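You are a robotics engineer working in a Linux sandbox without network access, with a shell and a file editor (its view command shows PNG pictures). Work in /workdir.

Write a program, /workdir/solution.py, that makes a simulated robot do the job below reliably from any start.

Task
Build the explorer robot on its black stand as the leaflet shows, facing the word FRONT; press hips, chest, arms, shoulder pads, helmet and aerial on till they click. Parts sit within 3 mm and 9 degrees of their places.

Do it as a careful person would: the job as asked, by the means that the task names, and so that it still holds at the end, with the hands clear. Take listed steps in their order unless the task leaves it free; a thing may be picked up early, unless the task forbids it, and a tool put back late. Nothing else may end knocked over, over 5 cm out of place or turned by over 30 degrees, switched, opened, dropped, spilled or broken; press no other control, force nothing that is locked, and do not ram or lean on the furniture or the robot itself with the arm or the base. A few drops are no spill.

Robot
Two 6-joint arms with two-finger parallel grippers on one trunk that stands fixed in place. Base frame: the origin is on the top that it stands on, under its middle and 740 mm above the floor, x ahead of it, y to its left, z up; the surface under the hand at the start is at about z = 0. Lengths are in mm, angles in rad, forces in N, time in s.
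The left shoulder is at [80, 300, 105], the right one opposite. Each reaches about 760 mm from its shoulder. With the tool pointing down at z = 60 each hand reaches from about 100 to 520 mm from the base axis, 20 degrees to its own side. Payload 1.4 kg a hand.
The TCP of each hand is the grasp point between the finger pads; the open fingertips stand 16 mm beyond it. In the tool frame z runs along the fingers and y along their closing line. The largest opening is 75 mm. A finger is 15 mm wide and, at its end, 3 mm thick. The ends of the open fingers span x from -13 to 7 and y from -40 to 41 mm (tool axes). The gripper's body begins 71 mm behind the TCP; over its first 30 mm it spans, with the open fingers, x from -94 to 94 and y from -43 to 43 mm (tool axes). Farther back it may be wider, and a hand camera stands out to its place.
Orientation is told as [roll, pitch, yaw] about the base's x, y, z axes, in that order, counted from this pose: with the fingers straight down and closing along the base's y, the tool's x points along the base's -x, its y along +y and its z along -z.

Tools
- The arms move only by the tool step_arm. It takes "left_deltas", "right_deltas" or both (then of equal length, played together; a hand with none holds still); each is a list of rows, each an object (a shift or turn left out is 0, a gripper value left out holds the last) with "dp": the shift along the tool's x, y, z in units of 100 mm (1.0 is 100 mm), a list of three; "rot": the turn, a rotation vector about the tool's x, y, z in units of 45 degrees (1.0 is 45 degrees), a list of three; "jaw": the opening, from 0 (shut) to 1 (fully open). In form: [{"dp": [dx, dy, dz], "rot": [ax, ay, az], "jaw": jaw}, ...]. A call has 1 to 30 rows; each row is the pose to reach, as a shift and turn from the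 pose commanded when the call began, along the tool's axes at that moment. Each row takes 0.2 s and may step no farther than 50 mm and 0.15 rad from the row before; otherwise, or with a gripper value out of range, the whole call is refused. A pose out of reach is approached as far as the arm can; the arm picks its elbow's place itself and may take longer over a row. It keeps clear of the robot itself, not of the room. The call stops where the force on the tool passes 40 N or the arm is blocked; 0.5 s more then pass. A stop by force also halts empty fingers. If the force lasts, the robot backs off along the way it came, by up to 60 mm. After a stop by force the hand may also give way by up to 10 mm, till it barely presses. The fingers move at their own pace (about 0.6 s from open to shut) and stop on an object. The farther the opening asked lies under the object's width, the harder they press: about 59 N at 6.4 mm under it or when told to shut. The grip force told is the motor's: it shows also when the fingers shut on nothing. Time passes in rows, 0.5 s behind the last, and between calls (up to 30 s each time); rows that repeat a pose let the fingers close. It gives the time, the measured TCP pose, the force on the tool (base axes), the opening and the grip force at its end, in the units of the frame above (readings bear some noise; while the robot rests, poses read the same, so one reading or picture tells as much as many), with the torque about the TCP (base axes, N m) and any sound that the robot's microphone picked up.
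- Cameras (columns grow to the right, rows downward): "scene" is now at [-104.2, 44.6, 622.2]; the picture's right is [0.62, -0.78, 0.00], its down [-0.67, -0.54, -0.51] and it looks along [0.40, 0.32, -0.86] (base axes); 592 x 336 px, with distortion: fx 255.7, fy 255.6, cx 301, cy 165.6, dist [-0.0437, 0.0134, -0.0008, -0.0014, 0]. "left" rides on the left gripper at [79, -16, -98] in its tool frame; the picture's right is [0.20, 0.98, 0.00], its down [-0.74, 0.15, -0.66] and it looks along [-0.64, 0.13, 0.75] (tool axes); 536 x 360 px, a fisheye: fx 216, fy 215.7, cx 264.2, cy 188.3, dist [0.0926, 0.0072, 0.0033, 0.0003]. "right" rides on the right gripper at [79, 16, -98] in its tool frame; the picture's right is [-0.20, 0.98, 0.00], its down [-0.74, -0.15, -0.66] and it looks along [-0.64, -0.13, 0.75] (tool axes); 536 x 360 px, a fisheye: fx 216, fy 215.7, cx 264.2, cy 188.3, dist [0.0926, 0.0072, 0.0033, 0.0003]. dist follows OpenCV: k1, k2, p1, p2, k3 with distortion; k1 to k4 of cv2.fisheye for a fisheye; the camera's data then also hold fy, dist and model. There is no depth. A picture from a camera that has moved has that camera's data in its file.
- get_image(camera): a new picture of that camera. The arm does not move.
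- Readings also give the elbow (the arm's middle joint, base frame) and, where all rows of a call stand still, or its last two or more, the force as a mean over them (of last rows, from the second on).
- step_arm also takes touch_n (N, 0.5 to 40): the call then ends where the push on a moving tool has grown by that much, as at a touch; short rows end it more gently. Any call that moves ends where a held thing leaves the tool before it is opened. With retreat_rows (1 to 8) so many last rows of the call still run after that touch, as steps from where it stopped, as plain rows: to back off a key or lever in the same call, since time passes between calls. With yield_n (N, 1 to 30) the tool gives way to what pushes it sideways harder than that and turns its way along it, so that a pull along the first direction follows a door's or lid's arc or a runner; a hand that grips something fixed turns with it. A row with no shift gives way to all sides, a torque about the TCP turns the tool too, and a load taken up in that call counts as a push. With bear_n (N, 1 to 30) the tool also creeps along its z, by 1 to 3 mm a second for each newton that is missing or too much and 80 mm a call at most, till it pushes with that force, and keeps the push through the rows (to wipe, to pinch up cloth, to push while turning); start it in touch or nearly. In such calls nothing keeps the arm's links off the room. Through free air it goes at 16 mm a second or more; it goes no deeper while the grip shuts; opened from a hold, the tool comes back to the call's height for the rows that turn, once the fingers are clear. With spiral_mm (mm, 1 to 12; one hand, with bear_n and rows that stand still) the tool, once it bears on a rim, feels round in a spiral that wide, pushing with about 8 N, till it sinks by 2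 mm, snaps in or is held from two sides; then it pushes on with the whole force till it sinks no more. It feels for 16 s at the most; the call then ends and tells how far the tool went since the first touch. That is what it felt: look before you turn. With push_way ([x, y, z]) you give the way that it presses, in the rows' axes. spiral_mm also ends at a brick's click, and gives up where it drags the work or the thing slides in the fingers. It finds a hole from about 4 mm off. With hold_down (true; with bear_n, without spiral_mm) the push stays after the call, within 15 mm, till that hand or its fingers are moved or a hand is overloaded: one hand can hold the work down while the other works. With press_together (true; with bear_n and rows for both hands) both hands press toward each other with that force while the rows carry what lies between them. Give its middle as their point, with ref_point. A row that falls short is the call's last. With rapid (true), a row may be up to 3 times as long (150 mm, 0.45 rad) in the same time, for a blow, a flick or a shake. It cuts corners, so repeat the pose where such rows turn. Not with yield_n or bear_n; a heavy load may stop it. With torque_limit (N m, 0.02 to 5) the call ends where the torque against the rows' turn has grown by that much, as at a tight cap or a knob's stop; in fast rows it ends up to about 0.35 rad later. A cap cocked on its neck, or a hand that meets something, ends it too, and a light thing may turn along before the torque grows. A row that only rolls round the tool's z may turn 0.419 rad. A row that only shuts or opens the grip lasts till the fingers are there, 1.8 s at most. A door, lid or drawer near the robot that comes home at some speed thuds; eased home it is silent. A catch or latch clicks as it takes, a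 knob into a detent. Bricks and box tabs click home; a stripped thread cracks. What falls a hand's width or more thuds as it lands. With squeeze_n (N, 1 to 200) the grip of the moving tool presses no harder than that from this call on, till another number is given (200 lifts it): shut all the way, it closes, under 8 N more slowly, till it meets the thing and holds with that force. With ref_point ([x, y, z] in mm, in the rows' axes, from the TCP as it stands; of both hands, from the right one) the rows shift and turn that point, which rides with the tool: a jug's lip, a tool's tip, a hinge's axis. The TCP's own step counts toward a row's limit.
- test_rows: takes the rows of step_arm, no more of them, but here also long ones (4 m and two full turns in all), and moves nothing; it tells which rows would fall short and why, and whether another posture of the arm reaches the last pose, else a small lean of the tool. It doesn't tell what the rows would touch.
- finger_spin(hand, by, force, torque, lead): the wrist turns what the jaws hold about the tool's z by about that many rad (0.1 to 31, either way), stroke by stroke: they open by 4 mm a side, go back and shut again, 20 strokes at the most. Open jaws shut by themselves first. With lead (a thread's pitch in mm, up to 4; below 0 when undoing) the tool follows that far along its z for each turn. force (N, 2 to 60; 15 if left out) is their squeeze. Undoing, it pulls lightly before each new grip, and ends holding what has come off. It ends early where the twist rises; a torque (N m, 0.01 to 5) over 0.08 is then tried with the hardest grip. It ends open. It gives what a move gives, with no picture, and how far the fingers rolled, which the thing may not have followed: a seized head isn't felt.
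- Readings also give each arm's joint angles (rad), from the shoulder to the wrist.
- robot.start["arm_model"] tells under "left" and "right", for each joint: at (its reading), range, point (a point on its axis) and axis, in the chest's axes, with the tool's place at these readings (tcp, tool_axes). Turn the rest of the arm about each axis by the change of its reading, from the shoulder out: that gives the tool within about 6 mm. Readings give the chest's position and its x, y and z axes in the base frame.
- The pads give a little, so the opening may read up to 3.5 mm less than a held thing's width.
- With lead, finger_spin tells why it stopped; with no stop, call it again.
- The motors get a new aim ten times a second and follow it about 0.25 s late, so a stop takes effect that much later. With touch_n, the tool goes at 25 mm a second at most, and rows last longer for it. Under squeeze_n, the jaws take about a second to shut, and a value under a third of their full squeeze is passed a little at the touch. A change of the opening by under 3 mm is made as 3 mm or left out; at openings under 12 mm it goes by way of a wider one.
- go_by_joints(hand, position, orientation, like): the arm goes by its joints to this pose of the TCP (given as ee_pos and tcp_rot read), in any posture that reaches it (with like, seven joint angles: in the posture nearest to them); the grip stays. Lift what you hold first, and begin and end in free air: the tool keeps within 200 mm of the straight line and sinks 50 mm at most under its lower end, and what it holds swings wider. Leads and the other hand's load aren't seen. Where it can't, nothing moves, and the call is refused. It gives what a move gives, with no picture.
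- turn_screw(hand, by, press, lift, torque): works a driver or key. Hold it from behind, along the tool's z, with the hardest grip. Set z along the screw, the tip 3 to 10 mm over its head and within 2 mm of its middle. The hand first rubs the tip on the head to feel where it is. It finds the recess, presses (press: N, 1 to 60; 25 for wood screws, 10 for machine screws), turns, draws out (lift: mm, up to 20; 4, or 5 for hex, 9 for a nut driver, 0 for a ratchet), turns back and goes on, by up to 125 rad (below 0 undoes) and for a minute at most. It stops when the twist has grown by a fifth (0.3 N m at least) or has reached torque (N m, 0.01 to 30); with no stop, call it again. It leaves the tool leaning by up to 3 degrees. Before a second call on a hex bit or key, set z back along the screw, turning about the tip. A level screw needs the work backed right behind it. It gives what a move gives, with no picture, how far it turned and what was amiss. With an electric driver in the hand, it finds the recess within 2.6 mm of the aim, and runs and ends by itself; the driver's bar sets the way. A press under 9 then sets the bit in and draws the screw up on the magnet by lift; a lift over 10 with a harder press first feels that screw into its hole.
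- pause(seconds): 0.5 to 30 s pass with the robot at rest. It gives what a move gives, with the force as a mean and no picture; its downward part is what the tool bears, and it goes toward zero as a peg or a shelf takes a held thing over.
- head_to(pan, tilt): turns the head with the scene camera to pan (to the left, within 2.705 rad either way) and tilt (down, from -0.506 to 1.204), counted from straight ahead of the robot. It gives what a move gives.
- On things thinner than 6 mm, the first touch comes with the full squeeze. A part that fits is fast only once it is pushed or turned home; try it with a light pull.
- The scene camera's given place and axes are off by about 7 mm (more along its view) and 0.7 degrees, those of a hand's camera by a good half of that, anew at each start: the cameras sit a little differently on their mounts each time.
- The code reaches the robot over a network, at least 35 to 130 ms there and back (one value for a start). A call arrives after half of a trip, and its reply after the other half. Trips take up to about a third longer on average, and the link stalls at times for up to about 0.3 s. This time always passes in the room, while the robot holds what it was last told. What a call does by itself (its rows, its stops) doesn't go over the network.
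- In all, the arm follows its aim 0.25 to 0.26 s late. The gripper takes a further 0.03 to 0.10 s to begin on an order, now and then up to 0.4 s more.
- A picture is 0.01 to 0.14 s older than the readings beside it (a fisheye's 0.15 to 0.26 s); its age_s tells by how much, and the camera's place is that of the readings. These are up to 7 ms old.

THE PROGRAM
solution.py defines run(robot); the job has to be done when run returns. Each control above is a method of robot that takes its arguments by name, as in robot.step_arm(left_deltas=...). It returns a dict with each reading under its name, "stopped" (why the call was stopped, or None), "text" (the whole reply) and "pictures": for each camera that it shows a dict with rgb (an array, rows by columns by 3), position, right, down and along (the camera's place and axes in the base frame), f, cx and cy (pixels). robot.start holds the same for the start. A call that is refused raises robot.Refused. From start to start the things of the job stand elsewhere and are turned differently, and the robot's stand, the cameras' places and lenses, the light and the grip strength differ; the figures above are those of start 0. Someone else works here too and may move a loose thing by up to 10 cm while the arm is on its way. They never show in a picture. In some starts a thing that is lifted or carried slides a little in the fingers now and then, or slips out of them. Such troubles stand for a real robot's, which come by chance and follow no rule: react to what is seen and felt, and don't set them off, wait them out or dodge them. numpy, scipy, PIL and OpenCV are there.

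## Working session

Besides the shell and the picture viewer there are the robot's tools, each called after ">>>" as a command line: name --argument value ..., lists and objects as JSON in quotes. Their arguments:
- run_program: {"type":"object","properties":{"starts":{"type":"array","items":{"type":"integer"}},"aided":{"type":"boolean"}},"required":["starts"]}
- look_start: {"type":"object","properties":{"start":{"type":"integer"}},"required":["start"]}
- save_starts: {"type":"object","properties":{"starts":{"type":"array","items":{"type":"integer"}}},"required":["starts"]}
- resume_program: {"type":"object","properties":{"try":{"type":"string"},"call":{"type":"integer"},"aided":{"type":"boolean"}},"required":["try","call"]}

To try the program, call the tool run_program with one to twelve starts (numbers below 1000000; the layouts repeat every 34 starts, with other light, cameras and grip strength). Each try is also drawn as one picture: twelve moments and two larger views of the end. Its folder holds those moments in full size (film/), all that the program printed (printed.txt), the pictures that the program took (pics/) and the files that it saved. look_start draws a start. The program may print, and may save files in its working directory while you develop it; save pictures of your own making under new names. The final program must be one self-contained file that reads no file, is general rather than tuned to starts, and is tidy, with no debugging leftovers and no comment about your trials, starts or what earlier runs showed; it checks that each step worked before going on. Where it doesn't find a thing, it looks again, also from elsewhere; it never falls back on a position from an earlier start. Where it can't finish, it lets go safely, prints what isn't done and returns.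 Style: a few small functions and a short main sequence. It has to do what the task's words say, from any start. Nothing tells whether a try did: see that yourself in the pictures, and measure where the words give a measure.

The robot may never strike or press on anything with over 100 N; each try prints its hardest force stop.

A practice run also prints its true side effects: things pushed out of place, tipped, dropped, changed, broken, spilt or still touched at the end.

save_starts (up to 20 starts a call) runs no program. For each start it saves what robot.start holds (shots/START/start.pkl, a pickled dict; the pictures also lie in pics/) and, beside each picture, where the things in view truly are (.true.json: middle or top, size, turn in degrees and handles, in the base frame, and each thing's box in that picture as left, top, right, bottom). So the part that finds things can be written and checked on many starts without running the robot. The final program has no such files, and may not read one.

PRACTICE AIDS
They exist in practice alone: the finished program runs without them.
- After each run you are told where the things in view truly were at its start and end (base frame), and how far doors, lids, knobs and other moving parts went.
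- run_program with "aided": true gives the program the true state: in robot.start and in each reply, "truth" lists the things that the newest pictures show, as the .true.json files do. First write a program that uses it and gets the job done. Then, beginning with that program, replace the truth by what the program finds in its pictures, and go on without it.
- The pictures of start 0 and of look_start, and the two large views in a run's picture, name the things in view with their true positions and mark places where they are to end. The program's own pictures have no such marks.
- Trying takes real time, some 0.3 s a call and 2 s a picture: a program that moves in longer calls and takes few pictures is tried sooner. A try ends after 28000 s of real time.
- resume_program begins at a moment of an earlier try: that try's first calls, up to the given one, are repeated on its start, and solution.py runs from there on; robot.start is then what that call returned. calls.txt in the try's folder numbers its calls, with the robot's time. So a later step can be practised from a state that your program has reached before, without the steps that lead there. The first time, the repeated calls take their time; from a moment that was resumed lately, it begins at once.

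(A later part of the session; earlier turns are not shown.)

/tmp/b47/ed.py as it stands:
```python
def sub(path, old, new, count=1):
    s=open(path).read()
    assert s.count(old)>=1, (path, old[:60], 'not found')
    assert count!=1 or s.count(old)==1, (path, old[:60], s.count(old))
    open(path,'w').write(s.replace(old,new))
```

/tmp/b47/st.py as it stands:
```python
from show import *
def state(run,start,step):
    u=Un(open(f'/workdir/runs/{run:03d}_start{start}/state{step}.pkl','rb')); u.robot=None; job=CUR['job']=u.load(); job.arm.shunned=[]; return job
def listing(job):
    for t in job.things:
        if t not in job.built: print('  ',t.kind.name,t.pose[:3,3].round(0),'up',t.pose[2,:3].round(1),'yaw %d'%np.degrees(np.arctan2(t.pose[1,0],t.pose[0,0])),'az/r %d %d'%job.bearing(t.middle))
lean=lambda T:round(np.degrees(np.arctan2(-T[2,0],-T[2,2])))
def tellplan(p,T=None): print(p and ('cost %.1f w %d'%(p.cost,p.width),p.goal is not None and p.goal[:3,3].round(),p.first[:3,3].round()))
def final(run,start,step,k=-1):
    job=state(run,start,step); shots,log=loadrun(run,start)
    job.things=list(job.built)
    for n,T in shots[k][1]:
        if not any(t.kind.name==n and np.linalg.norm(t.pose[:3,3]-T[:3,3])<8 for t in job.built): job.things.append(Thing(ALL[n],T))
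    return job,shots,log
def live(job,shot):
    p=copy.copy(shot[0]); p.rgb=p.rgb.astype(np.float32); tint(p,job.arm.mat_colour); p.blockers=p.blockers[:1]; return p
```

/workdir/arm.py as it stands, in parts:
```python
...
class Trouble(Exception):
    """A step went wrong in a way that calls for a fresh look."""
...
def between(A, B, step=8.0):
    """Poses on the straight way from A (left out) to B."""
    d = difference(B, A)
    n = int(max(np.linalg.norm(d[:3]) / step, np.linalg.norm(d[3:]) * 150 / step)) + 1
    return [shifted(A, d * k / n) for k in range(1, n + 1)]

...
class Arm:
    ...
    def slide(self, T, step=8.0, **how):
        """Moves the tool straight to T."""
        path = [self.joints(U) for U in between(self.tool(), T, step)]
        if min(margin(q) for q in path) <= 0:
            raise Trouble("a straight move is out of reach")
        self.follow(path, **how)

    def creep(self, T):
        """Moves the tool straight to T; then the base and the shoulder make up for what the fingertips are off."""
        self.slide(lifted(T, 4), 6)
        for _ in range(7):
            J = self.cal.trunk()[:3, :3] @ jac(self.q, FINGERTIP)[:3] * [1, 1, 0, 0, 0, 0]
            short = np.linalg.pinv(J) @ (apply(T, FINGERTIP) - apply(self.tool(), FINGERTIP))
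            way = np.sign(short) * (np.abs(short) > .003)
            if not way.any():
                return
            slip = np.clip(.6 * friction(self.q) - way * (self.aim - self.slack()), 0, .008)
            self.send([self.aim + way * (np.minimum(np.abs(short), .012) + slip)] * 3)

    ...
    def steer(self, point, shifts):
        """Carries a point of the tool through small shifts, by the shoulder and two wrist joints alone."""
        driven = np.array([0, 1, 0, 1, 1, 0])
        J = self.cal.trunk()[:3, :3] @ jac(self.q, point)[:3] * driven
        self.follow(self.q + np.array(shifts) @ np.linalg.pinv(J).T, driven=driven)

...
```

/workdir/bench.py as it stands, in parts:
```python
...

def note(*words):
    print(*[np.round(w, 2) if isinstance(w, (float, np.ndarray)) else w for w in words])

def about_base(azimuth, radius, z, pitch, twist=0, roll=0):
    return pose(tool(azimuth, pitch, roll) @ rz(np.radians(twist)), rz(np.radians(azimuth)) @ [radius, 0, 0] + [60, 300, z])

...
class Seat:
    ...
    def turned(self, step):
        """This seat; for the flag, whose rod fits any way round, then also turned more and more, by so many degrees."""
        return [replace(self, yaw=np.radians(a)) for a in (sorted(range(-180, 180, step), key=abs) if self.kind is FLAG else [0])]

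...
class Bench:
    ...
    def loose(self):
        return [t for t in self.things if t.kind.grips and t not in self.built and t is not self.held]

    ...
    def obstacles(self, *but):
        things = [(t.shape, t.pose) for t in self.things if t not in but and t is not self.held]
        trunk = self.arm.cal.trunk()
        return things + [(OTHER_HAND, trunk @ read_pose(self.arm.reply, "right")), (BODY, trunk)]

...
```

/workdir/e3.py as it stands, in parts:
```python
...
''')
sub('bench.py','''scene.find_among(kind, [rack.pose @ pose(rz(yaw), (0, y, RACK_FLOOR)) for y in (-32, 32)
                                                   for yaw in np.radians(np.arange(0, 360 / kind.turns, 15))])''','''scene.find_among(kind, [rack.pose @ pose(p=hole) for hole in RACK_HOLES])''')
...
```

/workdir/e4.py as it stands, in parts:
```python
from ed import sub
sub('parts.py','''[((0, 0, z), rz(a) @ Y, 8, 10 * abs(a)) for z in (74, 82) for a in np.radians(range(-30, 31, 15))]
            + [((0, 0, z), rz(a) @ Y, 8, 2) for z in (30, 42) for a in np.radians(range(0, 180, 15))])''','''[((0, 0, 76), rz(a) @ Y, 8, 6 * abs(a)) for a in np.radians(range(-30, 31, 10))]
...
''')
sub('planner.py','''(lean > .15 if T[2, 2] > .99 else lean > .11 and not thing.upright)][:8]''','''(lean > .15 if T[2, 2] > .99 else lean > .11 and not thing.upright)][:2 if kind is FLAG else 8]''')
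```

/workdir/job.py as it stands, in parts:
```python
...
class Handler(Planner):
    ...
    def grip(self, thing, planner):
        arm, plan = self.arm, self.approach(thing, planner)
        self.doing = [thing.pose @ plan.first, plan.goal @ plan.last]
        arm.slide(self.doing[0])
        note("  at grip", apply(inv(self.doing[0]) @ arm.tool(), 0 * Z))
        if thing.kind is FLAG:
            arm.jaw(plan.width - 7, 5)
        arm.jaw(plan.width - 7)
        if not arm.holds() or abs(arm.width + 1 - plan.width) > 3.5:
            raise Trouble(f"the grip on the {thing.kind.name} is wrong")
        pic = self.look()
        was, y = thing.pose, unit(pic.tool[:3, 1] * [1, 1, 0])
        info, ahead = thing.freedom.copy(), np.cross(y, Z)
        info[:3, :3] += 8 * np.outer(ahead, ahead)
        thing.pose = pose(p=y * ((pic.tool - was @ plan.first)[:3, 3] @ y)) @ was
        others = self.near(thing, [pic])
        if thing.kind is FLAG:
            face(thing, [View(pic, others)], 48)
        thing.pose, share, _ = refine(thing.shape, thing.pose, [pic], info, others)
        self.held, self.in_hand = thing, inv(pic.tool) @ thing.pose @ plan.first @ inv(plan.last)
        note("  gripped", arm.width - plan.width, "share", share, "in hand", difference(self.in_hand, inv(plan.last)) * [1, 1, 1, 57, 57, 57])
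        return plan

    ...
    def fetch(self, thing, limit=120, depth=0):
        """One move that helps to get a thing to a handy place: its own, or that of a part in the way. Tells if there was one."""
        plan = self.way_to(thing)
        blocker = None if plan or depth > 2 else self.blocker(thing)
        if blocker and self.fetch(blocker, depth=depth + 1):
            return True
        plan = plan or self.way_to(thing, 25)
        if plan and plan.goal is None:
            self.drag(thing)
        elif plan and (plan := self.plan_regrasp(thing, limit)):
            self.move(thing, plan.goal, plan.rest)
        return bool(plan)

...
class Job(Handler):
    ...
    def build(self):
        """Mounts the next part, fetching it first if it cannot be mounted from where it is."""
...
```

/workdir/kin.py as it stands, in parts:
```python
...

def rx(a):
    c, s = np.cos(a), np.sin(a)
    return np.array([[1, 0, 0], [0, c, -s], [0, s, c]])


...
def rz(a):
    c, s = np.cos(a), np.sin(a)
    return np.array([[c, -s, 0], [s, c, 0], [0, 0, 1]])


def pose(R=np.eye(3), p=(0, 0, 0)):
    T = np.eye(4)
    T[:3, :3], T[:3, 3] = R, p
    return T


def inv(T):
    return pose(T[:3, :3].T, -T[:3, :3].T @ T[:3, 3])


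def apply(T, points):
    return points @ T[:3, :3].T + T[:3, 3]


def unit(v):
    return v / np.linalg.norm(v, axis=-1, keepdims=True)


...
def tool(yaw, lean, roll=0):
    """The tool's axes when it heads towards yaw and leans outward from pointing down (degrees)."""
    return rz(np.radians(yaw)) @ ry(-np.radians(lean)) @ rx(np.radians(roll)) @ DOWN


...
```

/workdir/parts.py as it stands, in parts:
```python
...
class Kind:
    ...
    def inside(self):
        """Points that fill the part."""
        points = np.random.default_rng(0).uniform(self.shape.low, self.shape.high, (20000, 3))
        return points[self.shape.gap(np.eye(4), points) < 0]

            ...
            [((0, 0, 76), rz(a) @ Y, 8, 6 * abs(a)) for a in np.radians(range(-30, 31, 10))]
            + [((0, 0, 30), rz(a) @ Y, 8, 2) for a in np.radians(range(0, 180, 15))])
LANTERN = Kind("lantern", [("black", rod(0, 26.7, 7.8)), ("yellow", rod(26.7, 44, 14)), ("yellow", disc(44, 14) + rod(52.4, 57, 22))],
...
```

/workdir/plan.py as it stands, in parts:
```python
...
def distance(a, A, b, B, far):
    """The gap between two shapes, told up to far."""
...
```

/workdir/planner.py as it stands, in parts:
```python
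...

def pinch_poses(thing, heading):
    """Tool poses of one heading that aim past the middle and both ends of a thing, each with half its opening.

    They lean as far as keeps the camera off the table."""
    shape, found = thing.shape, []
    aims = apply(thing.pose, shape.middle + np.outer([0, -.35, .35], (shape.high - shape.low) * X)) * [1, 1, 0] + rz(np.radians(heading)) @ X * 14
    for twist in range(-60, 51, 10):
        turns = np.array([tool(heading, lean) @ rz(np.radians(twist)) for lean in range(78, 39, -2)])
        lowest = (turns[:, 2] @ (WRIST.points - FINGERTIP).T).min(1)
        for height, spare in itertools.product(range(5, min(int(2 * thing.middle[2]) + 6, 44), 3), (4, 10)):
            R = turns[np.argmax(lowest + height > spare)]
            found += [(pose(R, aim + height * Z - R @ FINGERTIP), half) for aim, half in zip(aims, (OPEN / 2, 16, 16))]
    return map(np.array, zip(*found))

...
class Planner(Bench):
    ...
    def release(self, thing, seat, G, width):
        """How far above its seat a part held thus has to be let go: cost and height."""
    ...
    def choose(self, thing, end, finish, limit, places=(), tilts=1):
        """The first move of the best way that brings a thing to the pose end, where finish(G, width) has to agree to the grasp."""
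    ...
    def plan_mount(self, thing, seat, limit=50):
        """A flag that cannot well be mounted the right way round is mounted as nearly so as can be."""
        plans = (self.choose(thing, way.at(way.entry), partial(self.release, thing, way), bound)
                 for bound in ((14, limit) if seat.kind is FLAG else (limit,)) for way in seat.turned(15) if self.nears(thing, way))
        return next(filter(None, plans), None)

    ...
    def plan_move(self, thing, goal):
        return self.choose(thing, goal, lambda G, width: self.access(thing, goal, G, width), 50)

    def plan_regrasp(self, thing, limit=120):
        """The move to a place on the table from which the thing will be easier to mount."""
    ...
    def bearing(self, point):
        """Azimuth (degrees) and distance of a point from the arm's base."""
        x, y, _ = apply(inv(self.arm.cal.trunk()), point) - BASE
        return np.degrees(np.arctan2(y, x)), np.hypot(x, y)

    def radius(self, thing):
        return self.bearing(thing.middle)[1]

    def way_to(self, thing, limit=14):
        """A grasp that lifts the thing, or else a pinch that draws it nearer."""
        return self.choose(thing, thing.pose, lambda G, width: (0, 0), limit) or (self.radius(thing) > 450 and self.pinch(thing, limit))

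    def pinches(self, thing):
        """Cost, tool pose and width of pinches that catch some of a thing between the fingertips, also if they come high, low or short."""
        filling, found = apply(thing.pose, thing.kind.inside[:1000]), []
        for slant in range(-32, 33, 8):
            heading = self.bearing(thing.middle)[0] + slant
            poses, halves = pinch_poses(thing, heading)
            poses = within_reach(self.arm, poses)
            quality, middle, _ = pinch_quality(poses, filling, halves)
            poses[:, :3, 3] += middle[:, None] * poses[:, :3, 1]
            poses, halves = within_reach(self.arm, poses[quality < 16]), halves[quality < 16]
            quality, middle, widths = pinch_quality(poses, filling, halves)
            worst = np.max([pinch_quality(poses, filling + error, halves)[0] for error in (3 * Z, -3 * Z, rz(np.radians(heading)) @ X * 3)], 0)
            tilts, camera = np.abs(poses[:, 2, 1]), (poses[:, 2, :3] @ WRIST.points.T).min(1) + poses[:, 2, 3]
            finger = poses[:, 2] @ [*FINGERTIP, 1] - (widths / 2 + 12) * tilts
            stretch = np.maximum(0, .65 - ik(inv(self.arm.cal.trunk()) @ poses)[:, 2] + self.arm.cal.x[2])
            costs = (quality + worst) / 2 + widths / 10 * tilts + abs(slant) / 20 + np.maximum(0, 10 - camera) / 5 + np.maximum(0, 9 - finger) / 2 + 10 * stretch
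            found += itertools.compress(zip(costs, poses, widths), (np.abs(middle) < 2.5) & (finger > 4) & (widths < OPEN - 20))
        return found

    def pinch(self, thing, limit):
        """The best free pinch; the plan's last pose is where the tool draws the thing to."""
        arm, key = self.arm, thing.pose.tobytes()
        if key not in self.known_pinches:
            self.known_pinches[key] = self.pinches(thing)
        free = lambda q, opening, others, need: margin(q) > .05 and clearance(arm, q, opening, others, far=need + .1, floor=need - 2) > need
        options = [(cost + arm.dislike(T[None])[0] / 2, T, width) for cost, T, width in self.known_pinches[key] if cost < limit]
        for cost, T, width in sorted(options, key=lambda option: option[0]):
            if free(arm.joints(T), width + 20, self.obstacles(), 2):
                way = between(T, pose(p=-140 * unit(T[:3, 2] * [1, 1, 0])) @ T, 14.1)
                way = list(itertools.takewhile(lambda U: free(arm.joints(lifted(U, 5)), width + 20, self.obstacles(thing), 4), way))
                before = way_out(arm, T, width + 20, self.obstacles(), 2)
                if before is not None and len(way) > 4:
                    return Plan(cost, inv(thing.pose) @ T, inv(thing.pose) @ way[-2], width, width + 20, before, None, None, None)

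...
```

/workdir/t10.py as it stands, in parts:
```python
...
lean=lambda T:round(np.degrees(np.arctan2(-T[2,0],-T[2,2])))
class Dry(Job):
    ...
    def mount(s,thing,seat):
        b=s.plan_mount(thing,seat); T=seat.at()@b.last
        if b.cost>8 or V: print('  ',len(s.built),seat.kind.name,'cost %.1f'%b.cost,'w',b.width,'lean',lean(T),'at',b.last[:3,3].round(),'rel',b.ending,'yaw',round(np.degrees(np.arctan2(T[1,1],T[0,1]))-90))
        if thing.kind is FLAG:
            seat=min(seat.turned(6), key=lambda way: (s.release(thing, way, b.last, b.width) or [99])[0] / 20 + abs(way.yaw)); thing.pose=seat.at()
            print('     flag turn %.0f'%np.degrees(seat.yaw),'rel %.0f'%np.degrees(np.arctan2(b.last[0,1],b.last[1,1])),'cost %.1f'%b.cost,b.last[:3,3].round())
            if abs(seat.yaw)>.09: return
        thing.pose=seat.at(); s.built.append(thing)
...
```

```bash
cd /workdir; cat > e5.py <<'E'
from ed import sub
sub('job.py','''        if thing.kind is FLAG:
            seat = min(seat.turned(6), key=lambda way: (self.release(thing, way, inv(self.in_hand), plan.width) or [99])[0] / 20 + abs(way.yaw))
            note("  turn", np.degrees(seat.yaw))
''','''        if thing.kind is FLAG:
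            ways = ((way, self.release(thing, way, inv(self.in_hand), plan.width)) for way in seat.turned(6))
            seat, plan = next(((way, plan._replace(ending=release[1])) for way, release in ways if release), (seat, plan))
            note("  turn", np.degrees(seat.yaw), plan.ending)
''')
sub('t10.py',"""seat=min(seat.turned(6), key=lambda way: (s.release(thing, way, b.last, b.width) or [99])[0] / 20 + abs(way.yaw));""","""seat=next(w for w in seat.turned(3) if s.release(thing,w,b.last,b.width));""")
E
python3 e5.py; cat > t97.py <<'E'
"""dry falls: t97.py seed0 n [kinds]"""
from st import *
import zlib
LOG=[]
class Dry(Job):
    def look_ahead(s): pass
    def move(s,thing,goal,rest):
        p=s.plan_move(thing,goal)
        if not p: raise Trouble('no move plan')
        LOG.append('move%s(%.0f w%d L%d>%d)'%('' if thing is s.it else ':'+thing.kind.name,p.cost,p.width,lean(thing.pose@p.first),lean(goal@p.last))); thing.pose=rest
    def drag(s,thing):
        p=s.pinch(thing,25)
        if not p: raise Trouble('no pinch')
        LOG.append('drag(%.0f)'%p.cost); thing.pose=thing.pose@p.last@inv(p.first)
    def mount(s,thing,seat):
        b=s.plan_mount(thing,seat)
        if thing.kind is FLAG: seat=next(w for w in seat.turned(3) if s.release(thing,w,b.last,b.width))
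        LOG.append('mount(%.0f w%d L%d>%d%s)'%(b.cost,b.width,lean(thing.pose@b.first),lean(seat.at()@b.last),' turn %.0f'%np.degrees(seat.yaw) if seat.yaw else ''))
        thing.pose=seat.at()
        if abs(seat.yaw)<.09: s.built.append(thing)
def case(seed,steps):
    rng=np.random.default_rng(seed); step=steps[seed%len(steps)]
    run,start=[(53,18),(53,16),(52,13),(52,14),(53,17),(53,15)][rng.integers(6 if step<14 else 4 if step<18 else 2)]
    job=state(run,start,step); job.__class__=Dry; seat=job.seat(); thing=job.it=next(t for t in job.loose() if t.kind is seat.kind)
    if step in (0,2,4,11,14):  # only the fallen one is left to take
        twin=[t for t in job.loose() if t.kind is seat.kind and t is not thing]; job.things=[t for t in job.things if t not in twin]
    rests=thing.kind.rests; w=np.array([min(l,.6)**1.5 for _,l in rests])
    if thing.kind in (TANK,LANTERN): w*=[8 if abs(T[2,2])<.5 else 1 for T,_ in rests]
    k=rng.choice(len(rests),p=w/w.sum())
    while 1:
        p=thing.middle+(seat.at()[:3,3]-thing.middle)*rng.uniform(.2,1)+rng.normal(0,65,3); T=pose(rz(rng.uniform(0,6.28)),p*[1,1,0])@rests[k][0]
        if 130<job.bearing(p)[1]<750 and min(distance(thing.shape,T,s,U,8) for s,U in job.obstacles(thing))>1 and min(s.gap(U,apply(T,thing.shape.dots)).min() for s,U in job.obstacles(thing))>1: break
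    thing.pose=T; return job,thing,step,'%d:%d'%(run,start)
if __name__=='__main__':
    steps=[int(a) for a in sys.argv[3:]] or [1,3,5,6,7,8,9,10,12,13,15,16,17,18,19]
    for seed in range(int(sys.argv[1]),int(sys.argv[1])+int(sys.argv[2])):
        job,thing,step,where=case(seed,steps); LOG.clear(); t0=time.time()
        gap,name=min((distance(thing.shape,thing.pose,t.shape,t.pose,60),t.kind.name) for t in job.things if t is not thing)
        head='%d %s %s up%s az/r %d/%d near %s %d:'%(seed,where,thing.kind.name,thing.pose[2,:3].round(1)+0,*job.bearing(thing.middle),name,gap)
        try: job.build(); ok='ok'
        except Trouble as e: ok='FAIL'
        print(ok,head,' '.join(LOG),'t%.0f'%(time.time()-t0),flush=True)
E
export OMP_NUM_THREADS=1; (timeout 560 python3 t97.py 0 75 > /tmp/f1.txt 2>&1 & timeout 560 python3 t97.py 1000 40 18 19 > /tmp/f2.txt 2>&1; wait); cat /tmp/f1.txt /tmp/f2.txt | sed 's/  */ /g' | cut -c1-200
```

```text
ok 0 53:15 boot up[0. 0. 1.] az/r 9/287 near stand 41: mount(6 w28 L32>32) t2
ok 1 52:13 shin up[ 0. 0. -1.] az/r 13/333 near stand 41: move(1 w28 L24>24) move(14 w28 L-32>48) move(1 w28 L28>28) mount(17 w28 L-40>60) t4
ok 2 53:15 thigh up[0. 0. 1.] az/r 12/203 near aerial 60: mount(2 w26 L24>24) t2
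ok 3 53:17 hips up[0. 0. 1.] az/r 45/472 near aerial 60: mount(1 w31 L28>28) t0
ok 4 53:17 waist up[ 0. 0. -1.] az/r -20/443 near leaflet 25: move(19 w34 L36>-40) move(3 w34 L4>32) mount(12 w34 L-8>68) t6
ok 5 53:17 chest up[-1. 0. 0.] az/r 8/442 near stand 28: move(15 w38 L62>-28) mount(2 w38 L40>40) t2
ok 6 52:13 right arm up[1. 0. 0.] az/r 23/491 near aerial 60: move(0 w18 L29>29) move(12 w18 L-31>60) mount(4 w18 L32>32) t7
ok 7 53:15 left arm up[ 0. -1. 0.] az/r -22/259 near shoulder pad 15: move(17 w35 L-24>68) mount(7 w18 L40>40) t4
ok 8 53:17 shoulder pad up[ 0. -0.8 -0.6] az/r -57/391 near rack 10: move(8 w20 L44>-8) move(24 w28 L-40>50) mount(13 w28 L-18>72) t7
FAIL 9 52:13 backpack up[0. 0. 1.] az/r -13/432 near stand 5: t6
ok 10 52:14 tank up[-0.8 0.6 0. ] az/r -21/387 near stand 3: move(23 w16 L-38>52) mount(1 w16 L32>32) t8
ok 11 53:18 helmet up[1. 0. 0.] az/r 3/316 near stand 11: move(19 w32 L-30>-30) mount(15 w32 L-30>60) t11
ok 12 52:13 aerial up[0.8 0. 0.5] az/r 20/356 near backpack 60: mount(7 w16 L3>60) t1
ok 13 53:16 lantern up[-0.8 0.6 0.1] az/r -4/265 near stand 28: move(4 w22 L34>34) mount(11 w22 L-14>68) t2
FAIL 14 53:18 flag up[-0.1 -1. 0. ] az/r -28/203 near aerial 60: t4
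ok 15 53:15 boot up[ 1. 0. -0.3] az/r 15/243 near aerial 60: move(10 w52 L18>34) move(28 w52 L-42>48) mount(6 w28 L32>32) t4
ok 16 52:14 shin up[0. 1. 0.2] az/r 12/324 near stand 58: move(13 w28 L44>-36) mount(4 w28 L32>32) t2
ok 17 53:17 thigh up[0. 0. 1.] az/r -2/480 near waist 17: mount(1 w26 L28>28) t1
ok 18 53:15 hips up[ 0.8 0. -0.6] az/r 41/390 near aerial 60: move(0 w31 L30>30) move(12 w31 L-30>49) mount(1 w31 L28>28) t13
ok 19 52:14 waist up[ 0. 1. -0.2] az/r 12/387 near stand 54: move(3 w34 L32>4) mount(13 w34 L-8>68) t4
ok 20 53:15 chest up[0. 0. 1.] az/r 8/521 near aerial 60: move(1 w38 L24>24) mount(2 w38 L36>36) t1
ok 21 53:16 right arm up[-1. 0. 0.2] az/r 4/550 near aerial 60: move(13 w18 L52>-24) mount(6 w18 L36>36) t3
ok 22 53:17 left arm up[-1. 0. 0.] az/r -56/178 near backpack 26: move(14 w18 L-31>60) move(1 w35 L28>28) mount(8 w18 L48>48) t5
ok 23 53:18 shoulder pad up[ 0. 0. -1.] az/r -5/238 near stand 42: move(24 w28 L48>-42) mount(13 w28 L-18>72) t3
ok 24 52:13 backpack up[ 0. 0. -1.] az/r -22/339 near stand 8: move(15 w24 L-4>-4) move(22 w24 L-40>50) move(17 w24 L-42>48) mount(4 w59 L20>20) t30
ok 25 52:13 tank up[0. 0. 1.] az/r -50/223 near aerial 60: mount(2 w16 L32>32) t2
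ok 26 52:14 helmet up[ 0. -1. 0.] az/r 13/423 near aerial 60: move(2 w32 L30>30) mount(13 w32 L-18>72) t2
ok 27 53:18 aerial up[0. 0. 1.] az/r 30/327 near backpack 60: mount(9 w16 L44>44) t0
ok 28 53:16 lantern up[-0.8 0.6 0.1] az/r -25/282 near aerial 60: mount(10 w22 L-14>68) t0
ok 29 53:16 flag up[-0.1 1. 0. ] az/r -35/352 near aerial 60: move(18 w8 L-2>-2) mount(27 w8 L-14>76 turn -123) mount(8 w8 L40>40 turn -27) mount(3 w8 L32>32) t48
ok 30 53:18 boot up[ 0. 0. -1.] az/r -5/217 near shoulder pad 3: move(32 w52 L-40>50) move(28 w52 L-42>48) mount(6 w28 L32>32) t6
ok 31 52:14 shin up[0. 0. 1.] az/r -2/256 near stand 36: mount(8 w28 L16>16) t1
ok 32 53:15 thigh up[ 0. 0. -1.] az/r -17/447 near leaflet 33: move(-0 w26 L28>28) move(24 w26 L52>-44) mount(10 w26 L-16>68) t30
ok 33 53:15 hips up[-0.8 0. -0.6] az/r 8/496 near chest 8: move(0 w31 L30>30) move(12 w31 L-30>49) mount(3 w11 L28>28) t11
ok 34 53:18 waist up[ 1. 0. -0.2] az/r 14/487 near aerial 60: move(2 w26 L36>8) mount(13 w26 L-4>72) t3
ok 35 53:18 chest up[0. 0. 1.] az/r 5/427 near stand 4: mount(1 w38 L36>36) t0
ok 36 52:13 right arm up[-1. 0. 0.2] az/r 13/355 near stand 30: move(12 w18 L40>-36) mount(5 w18 L32>32) t2
ok 37 53:18 left arm up[1. 0. 0.2] az/r 3/137 near shoulder pad 42: mount(13 w18 L-8>68) t8
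ok 38 53:16 shoulder pad up[0. 0. 1.] az/r -9/239 near aerial 60: mount(11 w28 L48>48) t1
ok 39 53:15 backpack up[ 0. 0. -1.] az/r -53/279 near rack 53: move(25 w24 L40>-50) move(17 w24 L-42>48) mount(5 w59 L20>20) t15
ok 40 52:13 tank up[-0.8 0.6 0. ] az/r -19/419 near stand 23: move(14 w46 L33>18) move(21 w16 L-34>56) mount(1 w16 L28>28) t60
FAIL 41 52:13 helmet up[-0.5 0.5 -0.6] az/r -20/273 near stand 21: t0
FAIL 42 53:18 aerial up[0. 1. 0.] az/r -20/429 near leaflet 13: t2
ok 43 53:16 lantern up[ 0. 0. -1.] az/r -72/418 near flag 28: move(29 w14 L56>-42) mount(10 w22 L-14>68) t3
FAIL 44 53:16 flag up[-0.1 -1. 0. ] az/r -43/371 near aerial 60: t192
ok 45 53:15 boot up[ 0. 0. -1.] az/r 6/268 near stand 49: move(27 w52 L-40>50) move(28 w52 L-42>48) mount(6 w28 L32>32) t7
ok 46 52:14 shin up[0. 0. 1.] az/r -4/197 near shoulder pad 3: move:shoulder pad(3 w28 L28>28) move(3 w28 L8>8) mount(4 w28 L32>32) t4
ok 47 53:18 thigh up[ 0. 0. -1.] az/r -18/252 near shoulder pad 2: move(28 w26 L52>-44) mount(10 w26 L-12>72) t13
ok 1000 53:18 lantern up[-0.8 0.6 0.1] az/r -19/388 near stand 7: move(15 w14 L38>38) mount(10 w22 L-14>68) t7
FAIL 1001 53:16 flag up[-0.1 -1. 0. ] az/r -37/310 near aerial 60: t190
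ok 1002 53:16 lantern up[ 0. 0. -1.] az/r -34/345 near aerial 60: move(29 w14 L56>-42) mount(10 w22 L-14>68) t3
FAIL 1003 53:18 flag up[-0.1 -1. 0. ] az/r -32/262 near stand 52: t4
ok 1004 53:16 lantern up[ 0. 0. -1.] az/r -39/264 near aerial 60: move(30 w14 L-48>50) mount(10 w22 L-14>68) t3
FAIL 1005 53:18 flag up[0.8 0.6 0. ] az/r -34/315 near stand 54: t9
ok 1006 53:16 lantern up[-0.8 0.6 0.1] az/r -23/358 near stand 14: move(14 w22 L2>2) mount(10 w22 L-14>68) t6
ok 1007 53:18 flag up[ 1. -0.2 0. ] az/r -61/324 near rack 13: mount(32 w8 L-26>64 turn -12) mount(3 w8 L32>32) t13
ok 1008 53:18 lantern up[-0.8 0.6 0.1] az/r -50/448 near leaflet 44: move(2 w22 L30>30) mount(11 w22 L-14>68) t2
FAIL 1009 53:16 flag up[-0.1 -1. 0. ] az/r -51/369 near rack 23: t208
ok 1010 53:16 lantern up[-0.8 0.6 0.1] az/r -5/220 near aerial 60: mount(11 w22 L-10>72) t0
FAIL 1011 53:18 flag up[-0.1 1. 0. ] az/r 7/521 near aerial 60: t1
ok 1012 53:16 lantern up[-0.8 0.6 0.1] az/r -85/387 near aerial 60: move(9 w22 L-2>-2) mount(10 w22 L-14>68) t3
FAIL 1013 53:18 flag up[-0.1 -1. 0. ] az/r -12/429 near stand 4: t1
ok 1014 53:16 lantern up[-0.8 0.6 0.1] az/r -20/287 near stand 38: mount(10 w22 L-14>68) t0
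ok 1015 53:16 flag up[-0.1 1. 0. ] az/r -24/334 near stand 28: mount(28 w8 L-14>76 turn -123) mount(8 w8 L40>40 turn -27) mount(3 w8 L32>32) t21
ok 1016 53:16 lantern up[-0.8 0.6 0.1] az/r -32/370 near aerial 60: mount(11 w22 L-6>76) t0
FAIL 1017 53:16 flag up[ 1. -0.2 0. ] az/r 8/502 near stand 49: drag(15) t19
ok 1018 53:16 lantern up[-0.8 0.6 0.1] az/r -21/391 near stand 4: move(8 w22 L30>30) mount(11 w22 L-14>68) t3
```

```bash
cd /workdir; cat > e6.py <<'E'
from ed import sub
sub('parts.py','''            + [((0, 0, 30), rz(a) @ Y, 8, 2) for a in np.radians(range(0, 180, 15))])''',
'''            + [((0, 0, 30), rz(a) @ Y, 8, 2) for a in np.radians(range(0, 180, 30))]
            + [((0, y, z), X, 8, 3) for y in (-2, 2) for z in (32, 44)])''')
sub('planner.py','''def pinch_poses(thing, heading):
    """Tool poses of one heading that aim past the middle and both ends of a thing, each with half its opening.

    They lean as far as keeps the camera off the table."""
    shape, found = thing.shape, []
    aims = apply(thing.pose, shape.middle + np.outer([0, -.35, .35], (shape.high - shape.low) * X)) * [1, 1, 0] + rz(np.radians(heading)) @ X * 14
    for twist in range(-60, 51, 10):
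        turns = np.array([tool(heading, lean) @ rz(np.radians(twist)) for lean in range(78, 39, -2)])
''','''def pinch_poses(thing, heading, far):
    """Tool poses of one heading that aim past the middle and both ends of a thing, each with half its opening.

    For a far thing they lean as far as keeps the camera off the table."""
    shape, found, size = thing.shape, [], thing.shape.high - thing.shape.low
    ends = apply(thing.pose, shape.middle + np.outer([0, -.35, .35], size * (X if thing.upright else size == size.max())))
    for twist, most in [(twist, 78) for twist in range(-60, 51, 10)] if far else [(0, lean) for lean in (-15, 5, 25, 45)]:
        turns = np.array([tool(heading, lean) @ rz(np.radians(twist)) for lean in range(most, most - 39, -2)])
        aims = ends * [1, 1, 0] + rz(np.radians(heading)) @ X * most * .18
''')
sub('planner.py','''        filling, found = apply(thing.pose, thing.kind.inside[:1000]), []
        for slant in range(-32, 33, 8):
            heading = self.bearing(thing.middle)[0] + slant
            poses, halves = pinch_poses(thing, heading)
''','''        filling, found, far = apply(thing.pose, thing.kind.inside[:1000]), [], self.radius(thing) > 560
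        for slant in range(-32, 33, 8) if far else range(-96, 97, 12):
            heading = self.bearing(thing.middle)[0] + slant
            poses, halves = pinch_poses(thing, heading, far)
''')
sub('planner.py','''        """A grasp that lifts the thing, or else a pinch that draws it nearer."""
        return self.choose(thing, thing.pose, lambda G, width: (0, 0), limit) or (self.radius(thing) > 450 and self.pinch(thing, limit))''',
'''        """A grasp that lifts the thing, or else a pinch that draws it nearer or out of a tight spot."""
        grasp = self.choose(thing, thing.pose, lambda G, width: (0, 0), limit)
        return grasp or (self.radius(thing) > 450 or limit > 14) and self.pinch(thing, limit)''')
sub('planner.py','''                way = between(T, pose(p=-140 * unit(T[:3, 2] * [1, 1, 0])) @ T, 14.1)
''','''                way = between(T, pose(p=(140 if self.radius(thing) > 450 else 85) * unit((T[:3, 0] - T[:3, 2] * 2 * T[2, 0] ** 2) * [1, 1, 0])) @ T, 14.1)
''')
sub('job.py','''        if plan and plan.goal is None:
            self.drag(thing)
        elif plan and (plan := self.plan_regrasp(thing, limit)):
            self.move(thing, plan.goal, plan.rest)
        return bool(plan)''','''        if plan and plan.goal is not None:
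            plan = self.plan_regrasp(thing, limit) or not thing.upright and limit > 100 and self.pinch(thing, 25)
        if plan and plan.goal is None:
            self.drag(thing)
        elif plan:
            self.move(thing, plan.goal, plan.rest)
        return bool(plan)''')
sub('arm.py','''    def creep(self, T):''','''    def reach(self, T):
        """Moves the tool straight to T, and makes up for what the fingertips are then off."""
        self.slide(T)
        for _ in range(2):
            short = apply(T, FINGERTIP) - apply(self.tool(), FINGERTIP)
            print("   short", short.round(1)) if DEBUG2 else None
            if not 2 < np.linalg.norm(short * [1, 1, 1.5]) < 10:
                break
            self.steer(FINGERTIP, [short / 2, short])

    def creep(self, T):''')
sub('arm.py','''            print("   short", short.round(1)) if DEBUG2 else None
''','''            note("   short", short)
''')
sub('job.py','''        arm.slide(self.doing[0])
        note("  at grip", apply(inv(self.doing[0]) @ arm.tool(), 0 * Z))
''','''        arm.reach(self.doing[0])
''')
sub('bench.py','''def note(*words):
    print(*[np.round(w, 2) if isinstance(w, (float, np.ndarray)) else w for w in words])

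''','')
sub('kin.py','''def rx(a):''','''def note(*words):
    print(*[np.round(w, 2) if isinstance(w, (float, np.ndarray)) else w for w in words])


def rx(a):''')
E
python3 e6.py; cat > t98.py <<'E'
from t97 import *
for a in sys.argv[1:]:
    seed=int(a); steps=[18,19] if seed>=1000 else [1,3,5,6,7,8,9,10,12,13,15,16,17,18,19]
    job,thing,step,where=case(seed,steps); LOG.clear(); t0=time.time()
    head='%d %s %s up%s az/r %d/%d:'%(seed,where,thing.kind.name,thing.pose[2,:3].round(1)+0,*job.bearing(thing.middle))
    try: job.build(); ok='ok'
    except Trouble as e: ok='FAIL'
    print(ok,head,' '.join(LOG),'t%.0f'%(time.time()-t0),flush=True)
E
export OMP_NUM_THREADS=1; (timeout 400 python3 t98.py 9 14 41 42 44 29 1017 > /tmp/f1.txt 2>&1 & timeout 400 python3 t98.py 1001 1003 1005 1009 1011 1013 1015 > /tmp/f2.txt 2>&1; wait); cat /tmp/f1.txt /tmp/f2.txt | sed 's/  */ /g' | cut -c1-200
```

```text
FAIL 9 52:13 backpack up[0. 0. 1.] az/r -13/432: t8
ok 14 53:18 flag up[-0.1 -1. 0. ] az/r -28/203: move(18 w8 L2>2) mount(22 w8 L-14>76) t16
ok 41 52:13 helmet up[-0.5 0.5 -0.6] az/r -20/273: drag(3) drag(1) move(20 w37 L-26>39) move(10 w32 L38>-28) mount(3 w32 L32>32) t17
ok 42 53:18 aerial up[0. 1. 0.] az/r -20/429: drag(14) move(37 w47 L42>-48) mount(11 w16 L44>44) t3
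ok 44 53:16 flag up[-0.1 -1. 0. ] az/r -43/371: mount(23 w8 L-14>76) t9
ok 29 53:16 flag up[-0.1 1. 0. ] az/r -35/352: move(19 w8 L2>2) mount(20 w8 L-30>60 turn -111) mount(9 w8 L40>40 turn -15) mount(3 w8 L32>32) t20
FAIL 1017 53:16 flag up[ 1. -0.2 0. ] az/r 8/502: drag(9) drag(7) drag(7) drag(7) drag(6) drag(9) drag(10) drag(9) t131
ok 1001 53:16 flag up[-0.1 -1. 0. ] az/r -37/310: move(12 w8 L14>14) mount(23 w8 L-14>76) t18
ok 1003 53:18 flag up[-0.1 -1. 0. ] az/r -32/262: mount(24 w8 L-14>76) t10
FAIL 1005 53:18 flag up[0.8 0.6 0. ] az/r -34/315: drag(8) drag(9) drag(11) drag(12) drag(10) drag(11) drag(14) drag(11) t76
ok 1009 53:16 flag up[-0.1 -1. 0. ] az/r -51/369: move(18 w8 L2>2) mount(22 w8 L-14>76) t12
ok 1011 53:18 flag up[-0.1 1. 0. ] az/r 7/521: move(11 w8 L14>14) mount(19 w8 L-26>64 turn -114) mount(7 w8 L40>40 turn -12) mount(3 w8 L32>32) t22
FAIL 1013 53:18 flag up[-0.1 -1. 0. ] az/r -12/429: t2
ok 1015 53:16 flag up[-0.1 1. 0. ] az/r -24/334: move(20 w8 L-6>-6) mount(19 w8 L-26>64 turn -114) mount(10 w8 L40>40 turn -15) mount(3 w8 L32>32) t22
```

```bash
cd /workdir && ls && wc -l kin.py cam.py calib.py shapes.py fit.py parts.py scene.py arm.py plan.py bench.py planner.py job.py devrun.py devsol.py build.py
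```

```text
__pycache__
arm.py
base.py
bench.py
bodypts.pkl
build.py
calib.py
cam.py
colours.pkl
dev.py
devrun.py
devsol.py
dry0.pkl
dry1.pkl
dry2.pkl
dry3.pkl
dry4.pkl
dry5.pkl
dry6.pkl
dry7.pkl
e1.py
e2.py
e3.py
e4.py
e5.py
e6.py
ed.py
exp.py
ffit.py
fit.py
g6.pkl
idx.py
job.py
job_021.py
job_047.py
job_old.py
kin.py
kin0.py
kin_old.py
lg.py
look.py
m_aerial.pkl
m_backpack.pkl
m_boot.pkl
m_chest.pkl
m_finger.pkl
m_flag.pkl
m_helmet.pkl
m_hip.pkl
m_lantern.pkl
m_larm.pkl
m_pad.pkl
m_rack.pkl
m_rarm.pkl
m_shin.pkl
m_stand.pkl
m_tank.pkl
m_thigh.pkl
m_waist.pkl
mfit.py
mods.py
mont.py
off.py
parts.py
pics
plan.py
planner.py
planner_old.py
posed_006_start1.pkl
posed_012_start0.pkl
posed_012_start2.pkl
pr.sh
rp.py
runs
scene.py
shapes.py
shots
show.py
sm.sh
snd.py
solution.py
st.py
start0
sv0.pkl
sv1.pkl
sv2.pkl
sv3.pkl
sv4.pkl
sv5.pkl
sv6.pkl
sv7.pkl
t1.py
t10.py
t11.py
t12.py
t13.py
t14.py
t15.py
t16.py
t2.py
t20.py
t21.py
t22.py
t23.py
t24.py
t25.py
t26.py
t27.py
t28.py
t29.py
t3.py
t30.py
t31.py
t32.py
t33.py
t34.py
t35.py
t36.py
t37.py
t38.py
t39.py
t4.py
t40.py
t41.py
t42.py
t43.py
t44.py
t45.py
t46.py
t47.py
t48.py
t49.py
t5.py
t50.py
t51.py
t52.py
t53.py
t54.py
t55.py
t56.py
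t57.py
t58.py
t59.py
t6.py
t60.py
t61.py
t62.py
t63.py
t64.py
t65.py
t66.py
t67.py
t68.py
t69.py
t7.py
t70.py
t71.py
t72.py
t73.py
t74.py
t75.py
t76.py
t77.py
t78.py
t79.py
t8.py
t80.py
t81.py
t82.py
t83.py
t84.py
t85.py
t86.py
t87.py
t88.py
t9.py
t90.py
t91.py
t92.py
t93.py
t94.py
t95.py
t96.py
t97.py
t98.py
util.py
v
why.py
zoom.py
zoom2.py
   146 kin.py
   109 cam.py
    89 calib.py
   113 shapes.py
   113 fit.py
   131 parts.py
   216 scene.py
   229 arm.py
   115 plan.py
   162 bench.py
   227 planner.py
   494 job.py
    66 devrun.py
     3 devsol.py
    18 build.py
  2231 total
```

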